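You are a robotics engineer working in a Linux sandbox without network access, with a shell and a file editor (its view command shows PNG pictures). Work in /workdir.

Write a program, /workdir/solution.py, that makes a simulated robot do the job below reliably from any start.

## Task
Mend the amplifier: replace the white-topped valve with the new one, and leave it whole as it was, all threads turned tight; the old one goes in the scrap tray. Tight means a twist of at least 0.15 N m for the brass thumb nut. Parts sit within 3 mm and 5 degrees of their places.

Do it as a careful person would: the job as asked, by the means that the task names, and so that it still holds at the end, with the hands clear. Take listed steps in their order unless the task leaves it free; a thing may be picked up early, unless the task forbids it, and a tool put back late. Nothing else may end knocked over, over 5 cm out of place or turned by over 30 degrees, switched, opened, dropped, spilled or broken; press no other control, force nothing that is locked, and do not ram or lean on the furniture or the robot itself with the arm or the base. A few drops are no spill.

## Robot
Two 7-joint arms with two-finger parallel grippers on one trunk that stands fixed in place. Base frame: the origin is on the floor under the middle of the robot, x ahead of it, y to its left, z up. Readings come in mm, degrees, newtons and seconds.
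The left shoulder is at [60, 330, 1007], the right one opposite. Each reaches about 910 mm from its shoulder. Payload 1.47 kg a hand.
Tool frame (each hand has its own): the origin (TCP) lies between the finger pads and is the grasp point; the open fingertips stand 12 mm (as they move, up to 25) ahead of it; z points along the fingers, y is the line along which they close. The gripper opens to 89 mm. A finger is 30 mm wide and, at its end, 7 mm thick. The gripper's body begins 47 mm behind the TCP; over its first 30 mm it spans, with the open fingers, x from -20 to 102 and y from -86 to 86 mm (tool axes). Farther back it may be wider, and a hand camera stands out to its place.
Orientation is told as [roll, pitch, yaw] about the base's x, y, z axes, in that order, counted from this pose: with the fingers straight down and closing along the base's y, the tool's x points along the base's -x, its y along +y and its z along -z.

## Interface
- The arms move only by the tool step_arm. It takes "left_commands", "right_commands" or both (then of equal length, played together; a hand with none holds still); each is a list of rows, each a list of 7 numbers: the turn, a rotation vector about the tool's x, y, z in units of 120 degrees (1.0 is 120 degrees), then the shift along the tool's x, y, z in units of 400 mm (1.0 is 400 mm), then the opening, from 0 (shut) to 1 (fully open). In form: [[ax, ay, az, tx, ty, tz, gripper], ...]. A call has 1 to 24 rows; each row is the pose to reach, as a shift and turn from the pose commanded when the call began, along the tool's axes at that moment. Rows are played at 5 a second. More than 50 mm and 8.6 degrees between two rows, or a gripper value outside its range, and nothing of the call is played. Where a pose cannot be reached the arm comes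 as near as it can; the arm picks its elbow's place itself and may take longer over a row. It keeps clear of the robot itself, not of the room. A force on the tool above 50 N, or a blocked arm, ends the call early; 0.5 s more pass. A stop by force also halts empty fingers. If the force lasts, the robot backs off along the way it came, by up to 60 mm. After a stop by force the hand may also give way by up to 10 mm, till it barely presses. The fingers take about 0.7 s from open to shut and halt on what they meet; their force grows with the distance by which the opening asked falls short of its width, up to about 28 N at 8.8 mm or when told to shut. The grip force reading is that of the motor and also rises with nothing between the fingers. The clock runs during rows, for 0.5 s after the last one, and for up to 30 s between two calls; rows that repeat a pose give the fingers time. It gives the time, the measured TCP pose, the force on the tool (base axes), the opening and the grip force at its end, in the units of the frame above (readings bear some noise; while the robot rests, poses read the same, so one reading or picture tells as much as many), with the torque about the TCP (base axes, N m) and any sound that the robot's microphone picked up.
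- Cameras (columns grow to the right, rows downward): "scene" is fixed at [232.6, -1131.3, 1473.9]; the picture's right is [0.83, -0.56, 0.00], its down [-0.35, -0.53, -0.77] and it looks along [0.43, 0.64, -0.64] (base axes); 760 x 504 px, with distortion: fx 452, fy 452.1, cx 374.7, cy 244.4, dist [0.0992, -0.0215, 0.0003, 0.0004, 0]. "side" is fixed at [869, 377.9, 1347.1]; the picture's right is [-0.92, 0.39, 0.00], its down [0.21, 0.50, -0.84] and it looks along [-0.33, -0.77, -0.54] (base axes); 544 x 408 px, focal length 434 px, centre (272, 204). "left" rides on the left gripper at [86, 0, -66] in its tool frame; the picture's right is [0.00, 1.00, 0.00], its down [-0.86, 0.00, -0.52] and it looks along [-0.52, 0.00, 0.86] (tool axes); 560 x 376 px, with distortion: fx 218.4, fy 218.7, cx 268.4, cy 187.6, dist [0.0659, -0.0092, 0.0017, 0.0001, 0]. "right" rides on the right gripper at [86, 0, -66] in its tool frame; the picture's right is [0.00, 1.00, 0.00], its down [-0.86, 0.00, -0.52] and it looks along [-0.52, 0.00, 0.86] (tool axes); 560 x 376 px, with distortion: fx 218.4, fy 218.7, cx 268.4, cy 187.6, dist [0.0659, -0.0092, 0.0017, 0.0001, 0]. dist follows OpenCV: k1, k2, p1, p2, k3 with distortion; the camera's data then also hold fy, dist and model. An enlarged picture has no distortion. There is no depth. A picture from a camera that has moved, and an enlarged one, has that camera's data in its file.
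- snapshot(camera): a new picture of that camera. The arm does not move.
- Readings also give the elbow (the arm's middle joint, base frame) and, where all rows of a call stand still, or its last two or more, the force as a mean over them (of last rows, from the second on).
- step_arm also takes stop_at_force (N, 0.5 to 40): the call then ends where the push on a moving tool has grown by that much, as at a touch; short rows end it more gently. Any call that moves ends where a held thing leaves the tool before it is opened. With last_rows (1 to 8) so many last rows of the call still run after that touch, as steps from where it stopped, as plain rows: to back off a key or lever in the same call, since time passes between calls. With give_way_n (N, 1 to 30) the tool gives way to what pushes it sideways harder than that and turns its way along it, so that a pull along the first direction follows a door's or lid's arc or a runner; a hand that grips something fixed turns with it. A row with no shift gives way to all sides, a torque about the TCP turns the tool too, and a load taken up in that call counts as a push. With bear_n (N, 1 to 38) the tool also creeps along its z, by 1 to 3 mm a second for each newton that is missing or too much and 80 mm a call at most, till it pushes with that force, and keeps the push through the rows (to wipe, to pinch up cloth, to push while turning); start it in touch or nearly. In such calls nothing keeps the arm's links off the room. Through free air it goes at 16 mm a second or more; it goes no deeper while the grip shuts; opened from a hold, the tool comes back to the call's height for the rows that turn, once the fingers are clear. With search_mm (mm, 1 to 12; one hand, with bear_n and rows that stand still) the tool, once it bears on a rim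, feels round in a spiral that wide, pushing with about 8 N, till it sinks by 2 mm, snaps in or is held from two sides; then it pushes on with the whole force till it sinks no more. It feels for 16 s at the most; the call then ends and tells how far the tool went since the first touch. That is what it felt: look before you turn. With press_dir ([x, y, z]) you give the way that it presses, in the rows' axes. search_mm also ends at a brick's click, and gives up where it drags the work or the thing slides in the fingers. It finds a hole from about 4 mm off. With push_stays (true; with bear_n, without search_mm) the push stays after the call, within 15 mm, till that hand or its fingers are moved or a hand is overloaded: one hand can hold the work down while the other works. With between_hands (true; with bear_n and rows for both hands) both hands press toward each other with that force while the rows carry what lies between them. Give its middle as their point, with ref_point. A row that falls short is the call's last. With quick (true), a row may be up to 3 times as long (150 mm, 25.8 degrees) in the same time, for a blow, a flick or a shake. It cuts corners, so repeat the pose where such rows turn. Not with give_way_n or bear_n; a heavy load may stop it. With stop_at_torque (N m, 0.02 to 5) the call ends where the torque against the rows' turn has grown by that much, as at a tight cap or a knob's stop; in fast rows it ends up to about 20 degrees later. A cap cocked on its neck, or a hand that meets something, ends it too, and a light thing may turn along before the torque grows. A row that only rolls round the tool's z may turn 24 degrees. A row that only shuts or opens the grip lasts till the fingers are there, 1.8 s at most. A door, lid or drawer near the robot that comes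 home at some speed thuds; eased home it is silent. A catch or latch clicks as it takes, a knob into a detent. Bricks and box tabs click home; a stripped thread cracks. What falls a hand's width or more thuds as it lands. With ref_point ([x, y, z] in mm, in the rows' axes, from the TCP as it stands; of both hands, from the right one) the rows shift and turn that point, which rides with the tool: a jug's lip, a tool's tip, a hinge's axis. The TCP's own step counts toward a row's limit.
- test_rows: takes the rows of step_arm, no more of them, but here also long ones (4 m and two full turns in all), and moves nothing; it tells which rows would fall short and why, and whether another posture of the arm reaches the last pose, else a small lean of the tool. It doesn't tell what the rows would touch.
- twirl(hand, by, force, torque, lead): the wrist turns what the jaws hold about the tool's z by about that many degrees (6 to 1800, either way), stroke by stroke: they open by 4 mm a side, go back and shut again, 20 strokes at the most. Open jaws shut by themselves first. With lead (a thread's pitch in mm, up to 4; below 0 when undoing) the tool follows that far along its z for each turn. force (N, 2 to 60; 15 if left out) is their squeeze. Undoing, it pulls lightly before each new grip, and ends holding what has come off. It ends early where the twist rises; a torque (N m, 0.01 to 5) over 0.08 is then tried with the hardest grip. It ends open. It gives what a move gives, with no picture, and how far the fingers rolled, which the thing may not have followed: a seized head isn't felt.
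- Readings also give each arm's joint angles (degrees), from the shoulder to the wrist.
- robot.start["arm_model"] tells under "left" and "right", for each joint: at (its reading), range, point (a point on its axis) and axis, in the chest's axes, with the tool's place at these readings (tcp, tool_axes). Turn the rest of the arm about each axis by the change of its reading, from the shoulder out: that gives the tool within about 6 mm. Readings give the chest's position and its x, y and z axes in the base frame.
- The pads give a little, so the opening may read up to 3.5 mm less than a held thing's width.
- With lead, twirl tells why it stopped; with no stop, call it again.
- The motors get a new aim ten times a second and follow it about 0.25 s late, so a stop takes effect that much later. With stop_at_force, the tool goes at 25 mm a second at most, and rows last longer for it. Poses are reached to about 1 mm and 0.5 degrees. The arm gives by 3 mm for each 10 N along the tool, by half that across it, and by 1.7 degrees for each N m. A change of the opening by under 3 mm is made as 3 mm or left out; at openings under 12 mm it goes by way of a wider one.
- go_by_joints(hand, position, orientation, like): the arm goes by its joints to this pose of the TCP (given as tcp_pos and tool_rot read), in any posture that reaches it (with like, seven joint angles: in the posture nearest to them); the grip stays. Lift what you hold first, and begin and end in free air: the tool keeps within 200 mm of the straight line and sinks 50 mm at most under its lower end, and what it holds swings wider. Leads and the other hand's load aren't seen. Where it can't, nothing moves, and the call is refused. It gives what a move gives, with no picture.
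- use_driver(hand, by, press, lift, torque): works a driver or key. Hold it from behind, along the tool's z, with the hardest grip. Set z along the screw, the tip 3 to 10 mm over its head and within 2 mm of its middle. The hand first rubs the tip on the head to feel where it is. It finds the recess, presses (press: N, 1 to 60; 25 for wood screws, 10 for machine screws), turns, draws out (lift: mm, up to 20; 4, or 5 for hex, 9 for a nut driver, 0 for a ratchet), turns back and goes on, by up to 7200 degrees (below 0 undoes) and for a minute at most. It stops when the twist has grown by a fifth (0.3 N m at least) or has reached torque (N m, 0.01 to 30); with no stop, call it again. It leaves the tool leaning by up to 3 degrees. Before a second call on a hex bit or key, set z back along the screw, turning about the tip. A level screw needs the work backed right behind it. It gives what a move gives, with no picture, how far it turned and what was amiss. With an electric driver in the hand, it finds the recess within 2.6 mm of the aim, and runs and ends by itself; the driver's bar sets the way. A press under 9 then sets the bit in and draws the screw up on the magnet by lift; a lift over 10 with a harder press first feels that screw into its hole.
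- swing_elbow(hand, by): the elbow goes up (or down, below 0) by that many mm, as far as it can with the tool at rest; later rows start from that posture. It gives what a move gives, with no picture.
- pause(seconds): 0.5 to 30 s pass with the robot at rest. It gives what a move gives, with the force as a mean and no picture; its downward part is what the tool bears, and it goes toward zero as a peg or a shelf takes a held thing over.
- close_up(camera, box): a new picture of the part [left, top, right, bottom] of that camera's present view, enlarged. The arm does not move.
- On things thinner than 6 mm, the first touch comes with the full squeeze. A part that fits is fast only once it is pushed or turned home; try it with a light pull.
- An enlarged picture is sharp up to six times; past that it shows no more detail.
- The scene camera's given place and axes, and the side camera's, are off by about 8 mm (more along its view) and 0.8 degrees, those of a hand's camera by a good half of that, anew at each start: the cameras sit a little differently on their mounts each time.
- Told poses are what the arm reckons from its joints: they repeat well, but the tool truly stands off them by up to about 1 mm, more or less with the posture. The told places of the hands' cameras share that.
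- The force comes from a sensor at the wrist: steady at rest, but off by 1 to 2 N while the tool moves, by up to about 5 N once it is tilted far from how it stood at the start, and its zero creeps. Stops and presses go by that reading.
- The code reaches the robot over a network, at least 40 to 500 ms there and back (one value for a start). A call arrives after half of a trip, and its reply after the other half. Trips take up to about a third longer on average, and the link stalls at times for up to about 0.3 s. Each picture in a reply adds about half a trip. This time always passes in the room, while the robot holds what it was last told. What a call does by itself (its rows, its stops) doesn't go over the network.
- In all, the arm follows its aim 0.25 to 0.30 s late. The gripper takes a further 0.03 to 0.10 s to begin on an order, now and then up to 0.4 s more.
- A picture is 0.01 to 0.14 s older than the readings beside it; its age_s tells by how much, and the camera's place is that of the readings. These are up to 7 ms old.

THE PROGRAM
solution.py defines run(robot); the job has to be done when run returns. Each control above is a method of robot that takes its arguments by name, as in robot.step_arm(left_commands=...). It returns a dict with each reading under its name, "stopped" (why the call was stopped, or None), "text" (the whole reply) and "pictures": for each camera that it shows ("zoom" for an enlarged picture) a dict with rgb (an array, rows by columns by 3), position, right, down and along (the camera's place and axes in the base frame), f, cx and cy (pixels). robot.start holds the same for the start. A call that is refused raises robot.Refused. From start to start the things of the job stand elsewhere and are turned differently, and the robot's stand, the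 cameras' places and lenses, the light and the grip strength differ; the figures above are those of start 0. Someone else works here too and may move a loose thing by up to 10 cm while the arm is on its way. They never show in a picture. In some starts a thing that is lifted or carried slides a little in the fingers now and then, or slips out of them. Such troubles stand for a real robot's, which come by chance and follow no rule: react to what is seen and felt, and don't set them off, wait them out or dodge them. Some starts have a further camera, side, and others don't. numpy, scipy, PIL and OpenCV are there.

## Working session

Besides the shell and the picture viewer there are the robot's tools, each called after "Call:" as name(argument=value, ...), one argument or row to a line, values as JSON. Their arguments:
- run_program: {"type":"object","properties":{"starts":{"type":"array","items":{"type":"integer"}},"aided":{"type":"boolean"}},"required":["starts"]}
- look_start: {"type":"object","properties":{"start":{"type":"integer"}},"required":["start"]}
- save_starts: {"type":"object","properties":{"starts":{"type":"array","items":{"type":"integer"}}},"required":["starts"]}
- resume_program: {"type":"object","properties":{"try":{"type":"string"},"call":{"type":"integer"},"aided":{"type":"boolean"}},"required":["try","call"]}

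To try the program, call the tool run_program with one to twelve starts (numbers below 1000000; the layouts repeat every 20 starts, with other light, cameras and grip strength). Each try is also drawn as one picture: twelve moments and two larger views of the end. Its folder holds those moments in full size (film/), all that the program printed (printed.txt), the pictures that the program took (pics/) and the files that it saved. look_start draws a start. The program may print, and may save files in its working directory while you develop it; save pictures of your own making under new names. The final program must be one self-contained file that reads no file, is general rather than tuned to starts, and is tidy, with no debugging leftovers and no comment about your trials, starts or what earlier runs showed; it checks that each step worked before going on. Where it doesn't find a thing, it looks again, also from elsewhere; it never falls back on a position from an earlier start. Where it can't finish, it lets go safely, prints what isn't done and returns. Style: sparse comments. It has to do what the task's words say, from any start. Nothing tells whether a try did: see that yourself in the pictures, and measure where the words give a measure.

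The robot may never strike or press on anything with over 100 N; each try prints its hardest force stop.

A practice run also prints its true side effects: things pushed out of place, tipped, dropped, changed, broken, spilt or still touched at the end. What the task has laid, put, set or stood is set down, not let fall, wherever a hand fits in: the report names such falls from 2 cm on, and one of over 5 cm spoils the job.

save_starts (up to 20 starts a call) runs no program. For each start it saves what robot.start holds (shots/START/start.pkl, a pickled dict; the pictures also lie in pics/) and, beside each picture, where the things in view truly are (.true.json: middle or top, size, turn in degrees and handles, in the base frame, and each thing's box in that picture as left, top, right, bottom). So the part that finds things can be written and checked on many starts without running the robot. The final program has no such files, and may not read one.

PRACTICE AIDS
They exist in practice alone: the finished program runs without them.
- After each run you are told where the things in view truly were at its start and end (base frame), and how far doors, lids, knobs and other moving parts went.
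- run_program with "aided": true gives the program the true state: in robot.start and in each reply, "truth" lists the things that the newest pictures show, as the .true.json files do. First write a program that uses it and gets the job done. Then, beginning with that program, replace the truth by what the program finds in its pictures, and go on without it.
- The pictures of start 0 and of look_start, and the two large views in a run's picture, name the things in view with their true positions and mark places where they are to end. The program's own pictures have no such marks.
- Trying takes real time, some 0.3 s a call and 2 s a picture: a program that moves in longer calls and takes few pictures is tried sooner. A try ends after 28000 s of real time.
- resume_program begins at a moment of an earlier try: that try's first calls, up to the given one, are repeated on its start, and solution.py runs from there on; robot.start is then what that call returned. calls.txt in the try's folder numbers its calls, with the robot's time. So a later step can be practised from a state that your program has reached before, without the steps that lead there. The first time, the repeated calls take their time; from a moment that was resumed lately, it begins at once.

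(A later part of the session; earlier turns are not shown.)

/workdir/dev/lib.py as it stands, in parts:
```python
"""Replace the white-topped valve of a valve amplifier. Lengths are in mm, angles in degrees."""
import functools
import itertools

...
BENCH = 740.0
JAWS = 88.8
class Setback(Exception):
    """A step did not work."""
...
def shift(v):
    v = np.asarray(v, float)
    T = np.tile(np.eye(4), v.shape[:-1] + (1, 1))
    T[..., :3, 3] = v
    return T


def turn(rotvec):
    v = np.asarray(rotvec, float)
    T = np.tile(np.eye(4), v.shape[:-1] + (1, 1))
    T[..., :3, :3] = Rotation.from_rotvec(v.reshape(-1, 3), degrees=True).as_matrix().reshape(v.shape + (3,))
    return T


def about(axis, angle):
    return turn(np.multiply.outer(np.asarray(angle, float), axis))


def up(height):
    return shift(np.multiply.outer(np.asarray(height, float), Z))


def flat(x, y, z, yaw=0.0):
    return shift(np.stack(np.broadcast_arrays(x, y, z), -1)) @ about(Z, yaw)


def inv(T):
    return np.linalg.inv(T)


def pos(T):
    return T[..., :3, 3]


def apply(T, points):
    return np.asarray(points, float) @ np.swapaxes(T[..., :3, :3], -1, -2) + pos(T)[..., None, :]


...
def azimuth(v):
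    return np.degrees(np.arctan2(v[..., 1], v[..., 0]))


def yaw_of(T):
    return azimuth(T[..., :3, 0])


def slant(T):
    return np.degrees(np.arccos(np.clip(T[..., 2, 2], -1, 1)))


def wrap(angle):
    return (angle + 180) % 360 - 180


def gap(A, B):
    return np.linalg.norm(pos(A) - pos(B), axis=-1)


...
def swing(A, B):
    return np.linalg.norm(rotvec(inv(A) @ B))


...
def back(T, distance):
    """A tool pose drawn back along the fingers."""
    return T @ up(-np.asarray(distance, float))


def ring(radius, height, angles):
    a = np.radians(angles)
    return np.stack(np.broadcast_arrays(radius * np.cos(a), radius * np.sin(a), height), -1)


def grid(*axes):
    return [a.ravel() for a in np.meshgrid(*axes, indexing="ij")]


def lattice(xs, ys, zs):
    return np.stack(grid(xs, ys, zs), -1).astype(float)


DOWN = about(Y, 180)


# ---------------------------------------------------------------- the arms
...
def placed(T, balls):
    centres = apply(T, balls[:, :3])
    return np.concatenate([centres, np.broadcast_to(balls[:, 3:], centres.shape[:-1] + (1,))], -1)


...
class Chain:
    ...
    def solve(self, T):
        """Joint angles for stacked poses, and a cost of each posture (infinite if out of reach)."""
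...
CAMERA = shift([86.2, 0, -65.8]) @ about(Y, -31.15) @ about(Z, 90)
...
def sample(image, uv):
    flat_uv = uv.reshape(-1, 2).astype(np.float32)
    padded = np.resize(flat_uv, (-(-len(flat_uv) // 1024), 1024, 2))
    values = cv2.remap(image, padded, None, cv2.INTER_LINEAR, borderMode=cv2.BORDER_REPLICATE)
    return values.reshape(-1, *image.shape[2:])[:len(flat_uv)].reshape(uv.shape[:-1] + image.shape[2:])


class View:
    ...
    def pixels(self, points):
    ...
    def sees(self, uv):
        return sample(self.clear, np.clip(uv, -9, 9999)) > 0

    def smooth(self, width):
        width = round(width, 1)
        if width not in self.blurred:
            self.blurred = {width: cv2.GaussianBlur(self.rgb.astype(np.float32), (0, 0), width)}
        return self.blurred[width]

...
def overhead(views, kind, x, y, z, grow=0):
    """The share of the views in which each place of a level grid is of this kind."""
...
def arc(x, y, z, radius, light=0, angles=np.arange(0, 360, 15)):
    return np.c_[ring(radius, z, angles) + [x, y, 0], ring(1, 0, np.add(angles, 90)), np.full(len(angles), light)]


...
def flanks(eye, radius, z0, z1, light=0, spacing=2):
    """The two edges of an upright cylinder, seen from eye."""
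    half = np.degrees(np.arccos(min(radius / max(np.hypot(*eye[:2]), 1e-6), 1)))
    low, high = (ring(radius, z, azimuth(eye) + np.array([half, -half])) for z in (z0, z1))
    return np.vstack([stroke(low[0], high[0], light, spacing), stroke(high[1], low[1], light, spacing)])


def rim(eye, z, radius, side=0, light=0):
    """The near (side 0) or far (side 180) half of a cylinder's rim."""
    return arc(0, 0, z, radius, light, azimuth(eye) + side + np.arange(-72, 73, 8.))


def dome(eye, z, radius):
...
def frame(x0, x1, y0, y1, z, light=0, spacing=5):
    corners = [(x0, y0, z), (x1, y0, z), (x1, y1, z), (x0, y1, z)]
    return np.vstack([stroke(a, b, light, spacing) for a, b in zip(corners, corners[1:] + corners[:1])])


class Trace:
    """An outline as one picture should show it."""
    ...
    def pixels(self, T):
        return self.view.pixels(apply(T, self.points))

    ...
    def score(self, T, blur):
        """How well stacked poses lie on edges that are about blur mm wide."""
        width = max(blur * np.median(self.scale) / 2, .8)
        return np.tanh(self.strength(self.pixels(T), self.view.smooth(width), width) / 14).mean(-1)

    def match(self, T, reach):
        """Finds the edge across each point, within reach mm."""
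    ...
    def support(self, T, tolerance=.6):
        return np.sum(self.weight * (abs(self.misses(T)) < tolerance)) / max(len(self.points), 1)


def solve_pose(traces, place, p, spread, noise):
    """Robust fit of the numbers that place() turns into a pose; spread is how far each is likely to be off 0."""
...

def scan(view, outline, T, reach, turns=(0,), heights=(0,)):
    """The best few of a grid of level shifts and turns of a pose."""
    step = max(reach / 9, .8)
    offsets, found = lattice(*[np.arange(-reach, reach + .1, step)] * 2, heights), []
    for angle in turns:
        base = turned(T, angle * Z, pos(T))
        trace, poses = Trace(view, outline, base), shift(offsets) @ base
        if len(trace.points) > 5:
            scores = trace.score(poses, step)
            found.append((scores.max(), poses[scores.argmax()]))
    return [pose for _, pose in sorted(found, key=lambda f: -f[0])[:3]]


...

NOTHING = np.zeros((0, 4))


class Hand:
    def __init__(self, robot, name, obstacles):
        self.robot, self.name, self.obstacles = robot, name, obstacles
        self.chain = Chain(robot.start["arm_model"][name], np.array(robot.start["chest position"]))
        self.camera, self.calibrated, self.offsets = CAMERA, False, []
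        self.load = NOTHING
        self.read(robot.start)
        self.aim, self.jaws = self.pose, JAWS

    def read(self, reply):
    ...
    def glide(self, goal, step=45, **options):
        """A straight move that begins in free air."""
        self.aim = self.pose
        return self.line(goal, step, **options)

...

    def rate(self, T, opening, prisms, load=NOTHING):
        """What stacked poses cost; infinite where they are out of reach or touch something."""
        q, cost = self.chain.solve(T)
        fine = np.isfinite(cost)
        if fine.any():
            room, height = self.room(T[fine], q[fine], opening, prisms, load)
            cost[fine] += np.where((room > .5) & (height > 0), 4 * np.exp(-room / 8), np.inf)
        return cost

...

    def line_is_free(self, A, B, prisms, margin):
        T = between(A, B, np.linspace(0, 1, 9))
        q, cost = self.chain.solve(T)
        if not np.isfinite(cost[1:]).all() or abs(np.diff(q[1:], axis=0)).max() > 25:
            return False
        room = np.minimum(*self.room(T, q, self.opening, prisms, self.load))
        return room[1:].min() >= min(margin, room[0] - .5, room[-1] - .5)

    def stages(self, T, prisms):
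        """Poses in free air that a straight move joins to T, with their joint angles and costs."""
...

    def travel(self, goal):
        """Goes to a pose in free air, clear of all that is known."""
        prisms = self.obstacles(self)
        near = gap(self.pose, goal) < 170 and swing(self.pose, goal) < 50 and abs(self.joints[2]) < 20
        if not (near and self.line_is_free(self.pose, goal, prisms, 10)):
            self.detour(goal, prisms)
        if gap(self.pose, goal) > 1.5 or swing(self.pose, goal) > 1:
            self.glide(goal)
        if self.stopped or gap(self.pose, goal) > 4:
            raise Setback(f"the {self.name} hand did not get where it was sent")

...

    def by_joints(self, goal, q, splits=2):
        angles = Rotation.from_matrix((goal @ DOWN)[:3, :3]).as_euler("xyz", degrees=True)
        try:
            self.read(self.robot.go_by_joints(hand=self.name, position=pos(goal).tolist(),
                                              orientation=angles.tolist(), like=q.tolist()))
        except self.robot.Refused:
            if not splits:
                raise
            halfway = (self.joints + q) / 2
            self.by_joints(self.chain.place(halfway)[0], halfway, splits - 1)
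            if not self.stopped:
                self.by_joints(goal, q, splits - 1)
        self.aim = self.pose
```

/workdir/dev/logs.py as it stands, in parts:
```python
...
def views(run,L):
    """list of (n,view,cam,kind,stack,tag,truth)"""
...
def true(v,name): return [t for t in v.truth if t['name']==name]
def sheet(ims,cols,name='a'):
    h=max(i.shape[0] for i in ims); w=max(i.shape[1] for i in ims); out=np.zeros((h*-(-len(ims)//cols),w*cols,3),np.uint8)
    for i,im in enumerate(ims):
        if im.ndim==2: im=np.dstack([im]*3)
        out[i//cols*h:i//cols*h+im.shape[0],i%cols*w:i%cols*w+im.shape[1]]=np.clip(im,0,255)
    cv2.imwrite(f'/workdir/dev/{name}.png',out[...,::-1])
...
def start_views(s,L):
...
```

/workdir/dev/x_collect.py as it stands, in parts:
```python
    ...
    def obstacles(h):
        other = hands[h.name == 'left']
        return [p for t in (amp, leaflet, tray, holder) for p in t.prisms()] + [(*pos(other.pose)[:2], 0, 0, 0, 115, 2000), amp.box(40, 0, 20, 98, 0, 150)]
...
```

View /workdir/dev/a.png

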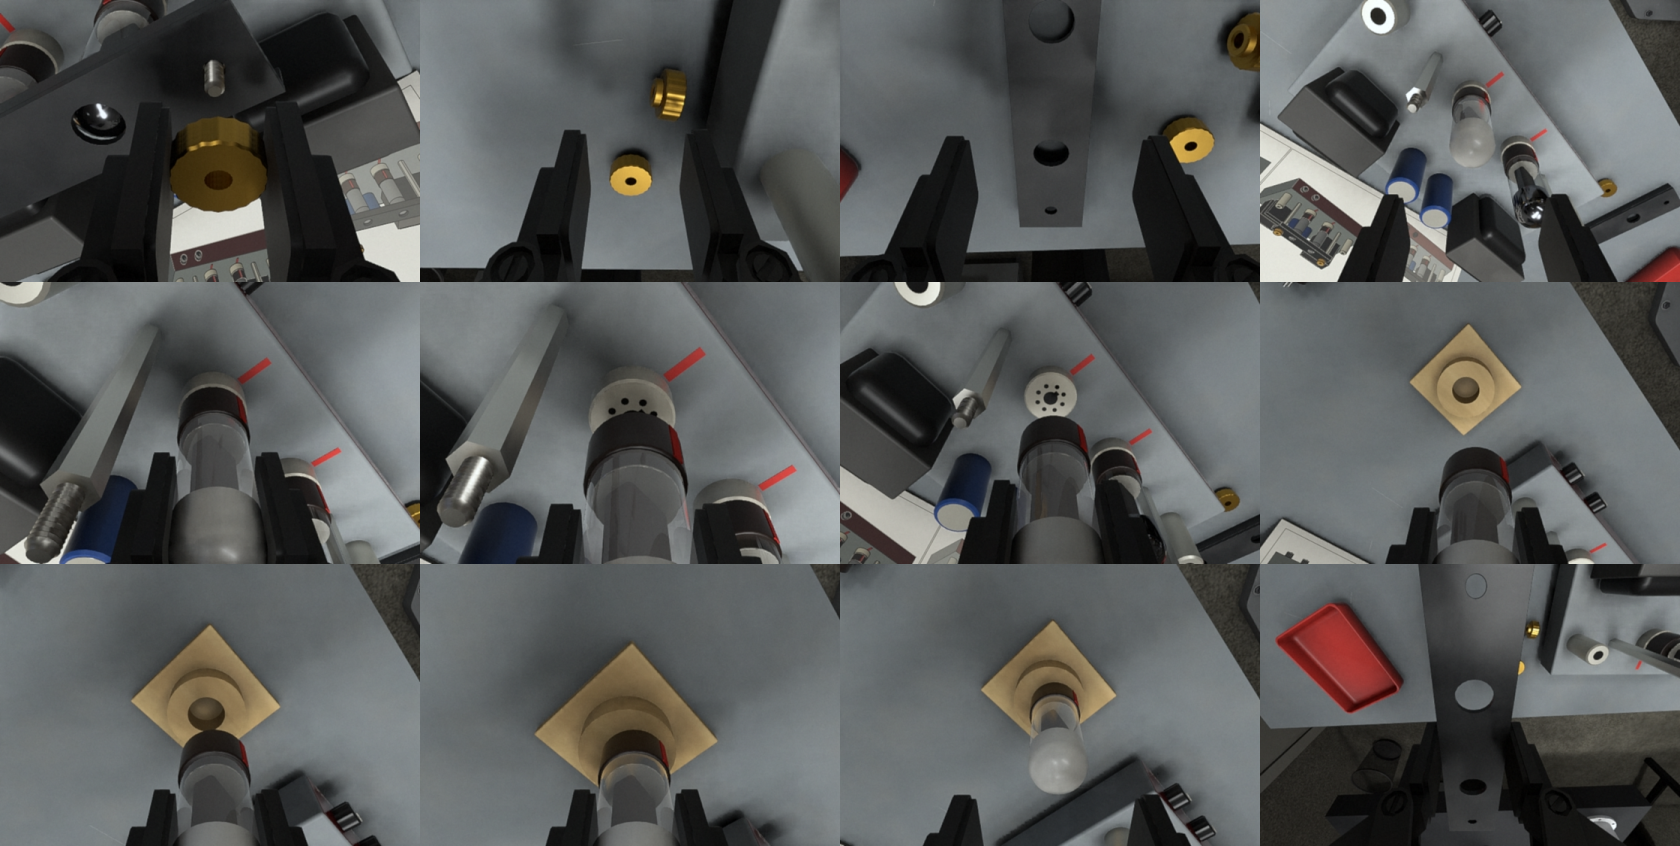

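```bash
cd /workdir; python - <<'E'
import re
def sub(f,a,b,n=1):
    s=open(f).read(); assert a in s,(f,a); open(f,'w').write(s.replace(a,b,n))
f='src/10_geometry.py'
sub(f,"import functools\n","import collections\nimport functools\n")
sub(f,'''def lattice(xs, ys, zs):
    return np.stack(grid(xs, ys, zs), -1).astype(float)
''','''def lattice(xs, ys, zs):
    return np.stack(grid(xs, ys, zs), -1).astype(float)


def circle(step):
    return np.arange(-180., 180, step)
''')
f='src/32_edges.py'
s=open(f).read(); s=s[:s.index('def scan(')]+'''def scan(view, outline, T, shifts, turns, blur):
    """The best few poses among these shifts and turns of T, given in its own axes."""
    found = []
    for base in T @ turns:
        trace, poses = Trace(view, outline, base), shift(shifts @ T[:3, :3].T) @ base
        if len(trace.points) > 8:
            scores = trace.score(poses, blur)
            found.append((scores.max(), poses[scores.argmax()]))
    return [pose for _, pose in sorted(found, key=lambda f: -f[0])[:3]]


def refine(view, outline, T, spread, reaches=(2, 1.2, .8)):
    """Fits T by those shifts and turns whose spread is not 0; gives it with the share of edges met."""
    spread = np.array(spread, float)
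    free = np.eye(6)[spread > 0]

    def place(p):
        return T @ shift((p @ free)[:3]) @ turn((p @ free)[3:])

    p = np.zeros(len(free))
    for reach in reaches:
        trace = Trace(view, outline, place(p))
        if len(trace.points) <= 8:
            return T, 0
        trace.match(place(p), reach)
        p = solve_pose([trace], place, p, free @ spread, reach / 2.5)
    return place(p), trace.support(place(p))


def locate(view, outline, T, spread):
    """Searches for an outline within the spread (three shifts, three turns) of T, in its own axes."""
    step = max(max(spread[:3]) / 8, .8)
    angle = np.degrees(1.5 * step / np.linalg.norm(outline(500 * Z)[:, :3], axis=1).max())
    spans = [size * np.arange(-int(s / size), int(s / size) + 1) for s, size in zip(spread, [step] * 3 + [angle] * 3)]
    guesses = scan(view, outline, T, lattice(*spans[:3]), turn(lattice(*spans[3:])), step)
    fits = [refine(view, outline, guess, spread, (max(2 * step, 2), 2, 1.2, .8)) for guess in guesses]
    return max(fits, key=lambda fit: fit[1], default=(T, 0))

'''
open(f,'w').write(s)
E
cat > src/40_things.py <<'E'

# ---------------------------------------------------------------- the things
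# Patches are (kind, places, weight, slack), placed from a thing's middle and from the bench.

def grip(lean, height, depth, roll=0):
    """A tool pose that closes across a thing's z axis at a height, the tips reaching depth past that place."""
    return up(height) @ about(Y, -np.asarray(lean)) @ about(Z, np.add(roll, 180)) @ DOWN @ up(np.add(depth, -24.6))


class Thing:
    """Its pose is kept relative to a parent: another thing, a hand, or None for the room."""
    resting = np.eye(4)
    least_support = .4

    def __init__(self, name):
        self.name, self.parent, self.offset, self.sure = name, None, None, False

    @property
    def pose(self):
        return self.offset if self.parent is None else self.parent.pose @ self.offset

    def put(self, pose, parent=None):
        self.parent, self.offset = parent, pose if parent is None else inv(parent.pose) @ pose

    def mount(self, parent, home):
        self.parent, self.offset, self.home, self.sure = parent, home, home, True

    def box(self, x, y, half_x, half_y, radius, top):
        x, y, top = apply(self.pose, [[x, y, top]])[0]
        return x, y, yaw_of(self.pose), half_x, half_y, radius, top

    def prisms(self):
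        return [(x, y, 0, 0, 0, r, z + r) for x, y, z, r in placed(self.pose, self.balls)]

    def extent(self, margin):
        points = apply(self.pose, self.outline(500 * Z)[:, :3])
        return (points[:, None] + ring(margin, 0, circle(45))).reshape(-1, 3)

    def spread(self, reach):
        return reach, reach, 0, 0, 0, min(reach, 12)

    def fit(self, view, reach):
        return locate(view, self.outline, self.pose, self.spread(reach))


class Amplifier(Thing):
    """Its x points to the front panel, its y along the row of valves."""
    turns = circle(4)
    least_support = .35
    patches = [("brass", lattice([40], [-82, 82], [160]), 1.5, 8),
               ("blue", lattice([-50], [-18, 24], [82]), 1, 8),
               ("dark", lattice([40], [-60, -36, -12, 12], [145]), .5, 0),
               ("dark", lattice([-48], [-115, -80, 80, 110], [95]), .7, 0),
               ("red", lattice([85], [-120, -60, 0, 50], [30]), .7, 5),
               ("red", lattice([-48, 40], [-110, 0, 110], [30]), -.5, 0),
               ("wood", lattice([-48, 40], [-110, 0, 110], [30]), -1, 0)]

    def outline(self, eye):
        return np.vstack([arc(-49.8, y, 102.4, 12.2, 1) for y in (-18, 24)]
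                         + [arc(40, y, 96.5, r, light) for y in (-127.8, 127.8) for r, light in ((4.55, -1), (10.2, 1))]
                         + [frame(-70.45, -28.5, -133.9, -50.3, 115.1, 0, 14), frame(-65.1, -28.4, 60.1, 131.7, 105.5, 0, 14)])

    def spread(self, reach):
        return reach, reach, 0, 0, 0, reach / 2

    def prisms(self):
        return [self.box(*box) for box in (
            (0, 0, 86, 151, 0, 53), (95, 88, 10, 34, 0, 43), (-49, -95, 38, 44, 0, 118), (-45, 94, 33, 38, 0, 112),
            (-50, 3, 0, 21, 15, 105), (40, -128, 0, 0, 11, 98), (40, 128, 0, 0, 11, 98),
            (40, -82, 0, 0, 5.5, 161), (40, 82, 0, 0, 5.5, 161))]


class Leaflet(Thing):
    turns = circle(4)
    patches = [("paper", np.vstack([lattice([90 - .7 * z], ys, [z]) for z in (10, 120, 250)]), weight, slack)
               for ys, weight, slack in (([-200, -100, 0, 100, 200], 1, 5), ([-235, 235], -.7, 0))]
    patches += [("paper", lattice([120], [-180, -90, 0, 90, 180], [0]), -.5, 0)]

    def prisms(self):
        return [self.box(-5 - .35 * z, 0, 105 - .35 * z, 220, 15, z + 45) for z in range(0, 265, 45)]


class Tray(Thing):
    turns = np.arange(0, 180, 6.)
    patches = [("red", lattice([-45, 0, 45], [-58, -20, 20, 58], [20]), 1, 0),
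               ("red", lattice([-68, 68], [-50, 0, 50], [20]), -.3, 0),
               ("red", lattice([-35, 35], [-83, 83], [20]), -.2, 0)]

    def outline(self, eye):
        rows = frame(-55, 55, -70, 70, 30)
        return rows[(abs(rows[:, 0]) < 45) | (abs(rows[:, 1]) < 60)]

    def prisms(self):
        return ([self.box(x, 0, 0, 68, 3, 31) for x in (-53.5, 53.5)]
                + [self.box(0, y, 53, 0, 3, 31) for y in (-68.5, 68.5)] + [self.box(0, 0, 55, 70, 0, 4)])

    def beds(self):
        """Where a valve can lie in it, and what each place costs."""
        x, y, yaw = grid([-14, 0, 14], [-8, 0, 8], circle(15))
        beds = flat(x, y, 4, yaw)
        slack = ([36, 51] - abs(apply(beds, [[-35, 0, 0], [35, 0, 0]])[..., :2])).min((1, 2))
        return beds[slack > 7], 6 * np.exp(-slack[slack > 7] / 8)


class Holder(Thing):
    turns = np.arange(0, 90, 10.)
    patches = [("wood", np.vstack([ring(25, 12, circle(90)), ring(38, 12, circle(90) + 45)]), 1, 0),
               ("wood", ring(62, 12, circle(30)), -1.5, 0),
               ("bench", ring(62, 12, circle(30)), .5, 0)]

    def outline(self, eye):
        return np.vstack([arc(0, 0, 24, 11.4, -1), arc(0, 0, 24, 24.07), frame(-35, 35, -35, 35, 7.4)])

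    def prisms(self):
        return [self.box(0, 0, 35, 35, 0, 8), self.box(0, 0, 0, 0, 24.5, 24)]


class Nut(Thing):
    """Its origin is the middle of its underside."""
    width, gape = 23.4, 34
    least_support = .5
    turns, headings = np.zeros(1), circle(45)
    balls = np.array([[0, 0, 6.5, 12.5]])
    patches = [("bench", ring(5, 9, circle(90)), -1, 0),
               ("brass", ring(6, 11, circle(90)), .6, 0),
               ("bench", ring(30, 6, circle(45)), 1, 0)]

    def outline(self, eye):
        return np.vstack([arc(0, 0, 13, 3.3, -1), rim(eye, 13, 11.5), rim(eye, 13, 11.5, 180), rim(eye, 3.4, 11.5)])

    def spread(self, reach):
        return reach, reach, 0, 0, 0, 0

    def prisms(self):
        return [self.box(0, 0, 0, 0, 12, 13)]

    def places(self):
        return self.pose @ about(Z, circle(15))

    def grips(self):
        lean = np.array([0, 4, 8, 12, 20.])
        a = np.radians(lean)
        return grip(lean, 8, (6.1 - 15 * np.sin(a)) / np.cos(a)), lean / 4

    def layings(self, spots):
        return spots[:, None], np.zeros(1)


class Bar(Thing):
    """Its origin is the middle of its top, its y runs along it."""
    width, gape = 39, 58
    resting = up(12)
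    turns, headings = np.arange(0, 180, 5.), circle(15)
    balls = np.array([[x, y, -6, 11] for x in (-11, 11) for y in np.linspace(-89, 89, 9)])
    patches = [("bench", lattice([-11, 11], [-88, -60, -12, 12, 60, 88], [12]), -1, 0),
               ("dark", lattice([-11, 11], [-88, -60, -12, 12, 60, 88], [12]), .5, 0),
               ("bench", np.vstack([lattice([-38, 38], [-70, 0, 70], [6]), lattice([0], [-115, 115], [6])]), 1, 0)]

    def outline(self, eye):
        return np.vstack([frame(-19.5, 19.5, -98, 98, 0)] + [arc(0, y, 0, 9) for y in (-36, 36)]
                         + [arc(0, y, 0, 3.5, 0, circle(30)) for y in (-82, 82)])

    def prisms(self):
        return [self.box(0, 0, 19.5, 98, 0, 0)]

    def places(self):
        return self.pose[None]

    def grips(self):
        spin, lean, roll = grid([90, -90], [0, 10, 20], [0, 180])
        return about(Z, spin) @ grip(lean, 0, 10.5 - .22 * lean, roll), lean / 4

    def layings(self, spots):
        return (spots @ self.resting)[:, None], np.zeros(1)


class Valve(Thing):
    """Its z runs from the pins to the dome; once it is keyed, its x points through the red stripe."""
    width, gape = 29.5, 43
    keyed = False
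    resting = up(15.3) @ about(Y, 91.3)
    turns, headings = circle(15), circle(30)
    balls = np.array([[0, 0, z, r] for z, r in ((-39, 11), (-26, 18), (-8, 15), (6, 15), (20, 15), (34.6, 15))])
    patches = [("bench", lattice([-26, -13, 0, 13, 26, 39], [-6, 6], [16]), -1, 0),
               ("dark", lattice([-26, 39], [-6, 6], [16]), 1, 3),
               ("red", lattice([-26], [-6, 6], [20]), .4, 0),
               ("bench", np.vstack([lattice([-30, 0, 30], [-38, 38], [16]), lattice([-70, 70], [0], [16])]), 1, 0)]

    @property
    def upright(self):
        return slant(self.pose) < 45

    def outline(self, eye):
        return np.vstack([flanks(eye, 15.95, -35, -16, 0, 1.5), flanks(eye, 14.46, -12, 33, 0, 3), dome(eye, 34.6, 14.5),
                          rim(eye, -35.75, 15.95), rim(eye, -15.8, 15.95)])

    def spread(self, reach):
        return (reach, reach, 0, 1, 1, 0) if self.upright else (4, reach, reach, 1.5 * reach, 3, 0)

    def places(self):
        return self.pose @ about(Z, circle(15) if self.upright and not self.keyed else [0])

    def grips(self):
        if self.keyed:
            spin, lean = grid(circle(6), [0, 8, 16, 24, 32, 42])
            return about(Z, spin) @ grip(lean, 24, 16 - lean / 6), lean / 6 + (abs(spin) > 56)
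        if self.upright:
            lean, roll = grid([0, 10, 20, 30, -10, -20, -30], [0])
            return grip(lean, 24, 16 - abs(lean) / 6, roll), abs(lean) / 15
        lean, height, roll = grid([35, 45, 55, 65, 78, 90, 110, 130], [-27, 4, 16, 26], [0, 180])
        a = np.radians(lean)
        return grip(lean, height, (12 - 15 * abs(np.cos(a))) / np.sin(a), roll), abs(height - 4) / 20 + 20 / lean

    def layings(self, spots):
        """Poses from which it comes to lie on these spots, tipped about the edge of its base."""
        tilts = np.array([91.3, 78, 70, 62])
        return spots[:, None] @ shift([-35.75, 0, 0]) @ about(Y, tilts) @ shift([-15.95, 0, 35.75]), (91.3 - tilts) / 12

    def stripe(self, view):
        """The angle from its x at which the red stripe shows, or None."""
        angles = azimuth(apply(inv(self.pose), [pos(view.pose)])[0]) + np.arange(-76, 76, .5)
        uv = view.pixels(apply(self.pose, ring(15.95, np.arange(-32, -18.)[:, None], angles)))
        rgb = np.log(sample(view.smooth(1), uv) + 8)
        red = np.median((rgb[..., 0] - rgb[..., 1]) * view.sees(uv), 0)
        band = np.flatnonzero(red > (red.max() + np.median(red)) / 2)
        if red.max() - np.median(red) > .4 and 20 < len(band) <= np.ptp(band) + 1 < 46 and 0 < band[0] < len(red) - 46:
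            return wrap(angles[band].mean())
        return None

E
python - <<'E'
def sub(f,a,b,n=1):
    s=open(f).read(); assert a in s,(f,a); open(f,'w').write(s.replace(a,b,n))
f='/workdir/src/50_hand.py'
s=open(f).read()
a=s.index('    def rate('); b=s.index('    def line_is_free')
s=s[:a]+'''    def rate(self, T, opening, prisms, margin=.5, load=NOTHING):
        """What stacked poses cost; infinite where they are out of reach or come too near to something."""
        q, cost = self.chain.solve(T)
        fine = np.isfinite(cost)
        if fine.any():
            room, height = self.room(T[fine], q[fine], opening, prisms, load)
            cost[fine] += np.where(np.minimum(room, height) > margin, 4 * np.exp(-room / 8), np.inf)
        return cost

    def access(self, T, opening, prisms):
        """The same for poses that must also be reached from behind and from above."""
        cost = self.rate(T, opening, prisms)
        for hover in (back(T, HOVER), up(HOVER) @ T):
            fine = np.isfinite(cost)
            if fine.any():
                cost[fine] += self.rate(hover[fine], opening, prisms, 4) / 4
        return cost

    def vantages(self, point, distance, tilt, bearing, prisms):
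        """Poses that show a point from about this tilt and bearing, the best first."""
        bearings, tilts, rolls = grid(bearing + circle(20), np.arange(0, 71, 10), circle(20))
        eyes = shift(point) @ about(Z, bearings) @ about(Y, tilts) @ about(Z, rolls) @ up(distance)
        T = eyes @ DOWN @ inv(CAMERA)
        cost = (self.rate(T, self.opening, prisms, 26, self.load) + slant(T @ DOWN) / 30
                + slant(inv(about(Z, bearing) @ about(Y, tilt)) @ eyes) / 12)
        return T[np.argsort(cost)[:min(np.isfinite(cost).sum(), 8)]]

    def face(self, point, distance, tilt=0, bearing=0):
        for T in self.vantages(point, distance, tilt, bearing, self.obstacles(self)):
            if self.travel(T, insist=False):
                return True
        return False

    def park(self):
        self.travel(shift(self.chain.shoulder + [290, 0, 140]) @ about(Z, 180) @ DOWN)

'''+s[b:]
a=s.index('    def travel('); b=s.index('    def by_joints')
s=s[:a]+'''    def travel(self, goal, insist=True):
        """Goes to a pose in free air, clear of all that is known; tells whether there was a way."""
        if gap(self.pose, goal) < 1.5 and swing(self.pose, goal) < 1:
            return True
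        prisms = self.obstacles(self)
        near = gap(self.pose, goal) < 260 and swing(self.pose, goal) < 60 and abs(self.joints[2]) < 20
        if not (near and self.line_is_free(self.pose, goal, prisms, 12) or self.detour(goal, prisms)):
            if insist:
                raise Setback(f"there is no free way for the {self.name} hand")
            return False
        if not self.stopped and (gap(self.pose, goal) > 1.5 or swing(self.pose, goal) > 1):
            self.glide(goal)
        if self.stopped or gap(self.pose, goal) > 4:
            raise Setback(f"the {self.name} hand did not get where it was sent")
        return True

    def detour(self, goal, prisms):
        starts = self.stages(self.pose, prisms) or [(self.pose, self.joints, 0)]
        pairs = sorted(itertools.product(starts, self.stages(goal, prisms)), key=lambda p: p[0][2] + p[1][2])
        for (A, qa, _), (B, qb, _) in pairs:
            path = np.linspace(self.joints if gap(A, self.pose) < 1 else qa, qb, 25)
            if np.min(self.room(self.chain.place(path)[0], path, self.opening, prisms, self.load)) > 18:
                if gap(A, self.pose) < 1 or self.glide(A):
                    self.by_joints(B, qb)
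                return True
        return False

'''+s[b:]
s=s.replace('NOTHING = np.zeros((0, 4))\n','NOTHING = np.zeros((0, 4))\nHOVER = 45\n')
s=s.replace('''        self.load = NOTHING
        self.read(robot.start)
        self.aim, self.jaws = self.pose, JAWS
''','''        self.held = None
        self.read(robot.start)
        self.aim, self.jaws = self.pose, JAWS

    @property
    def load(self):
        return placed(self.held.offset, self.held.balls) if self.held else NOTHING
''')
open(f,'w').write(s)
E
cat src/[0-8]*.py > dev/lib.py
cat > dev/t_spots.py <<'E'
import sys,time; sys.path.insert(0,'dev')
from logs import *; import lib as L; from lib import *
np.set_printoptions(precision=2,suppress=True,linewidth=170)
ims=[]
for s in (0,1,2,5,9,10,15):
    V=views(f'011_start{s}',L); W=[v for v in V if v.kind!='zoom' and v.tag in('','cal')]
    x,y=np.meshgrid(np.arange(50,1150,5.),np.arange(-1100,900,5.),indexing='ij')
    m=overhead(W,'bench',x,y,BENCH); ims.append(m[::-1,::-1]*255)
    t=true(V[0],'valve power amplifier')[0]; A=flat(*t['centre'][:2],BENCH,t['yaw']-90)
    C=[v for v in V if v.tag=='cal']
    print(s,[np.array([np.median(sample(v.smooth(.8),v.pixels(apply(A,ring(np.array([[2],[4.]]),148,circle(45))+[40,yy,0])))) for v in C]) for yy in(-36,36)])
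for s in (3,7,11,13,14):
    W=start_views(s,L); m=overhead(W,'bench',x,y,BENCH); ims.append(m[::-1,::-1]*255)
sheet(ims,4)
E
python dev/t_spots.py
```

```text
0 [array([103.9 , 120.08,  71.1 ,  34.3 ], dtype=float32), array([234.27, 234.97, 254.26, 254.05], dtype=float32)]
1 [array([70.2 , 66.31, 19.26, 32.07], dtype=float32), array([154.1 , 175.05, 212.3 , 193.58], dtype=float32)]
2 [array([12.71, 12.77,  8.95,  7.71], dtype=float32), array([ 80.17, 140.42, 146.72, 129.69], dtype=float32)]
5 [array([22.28, 14.46,  9.38,  9.98], dtype=float32), array([ 94.19, 113.16,  90.23,  80.14], dtype=float32)]
9 [array([ 62.94,  89.91, 105.91,  46.27], dtype=float32), array([145.28, 143.65, 172.01, 153.9 ], dtype=float32)]
10 [array([39.56, 23.86,  7.89,  8.57], dtype=float32), array([82.87, 75.22, 44.72, 54.83], dtype=float32)]
15 [array([72.95, 48.53, 58.01, 63.18], dtype=float32), array([127.99, 101.85, 147.3 , 125.14], dtype=float32)]
```

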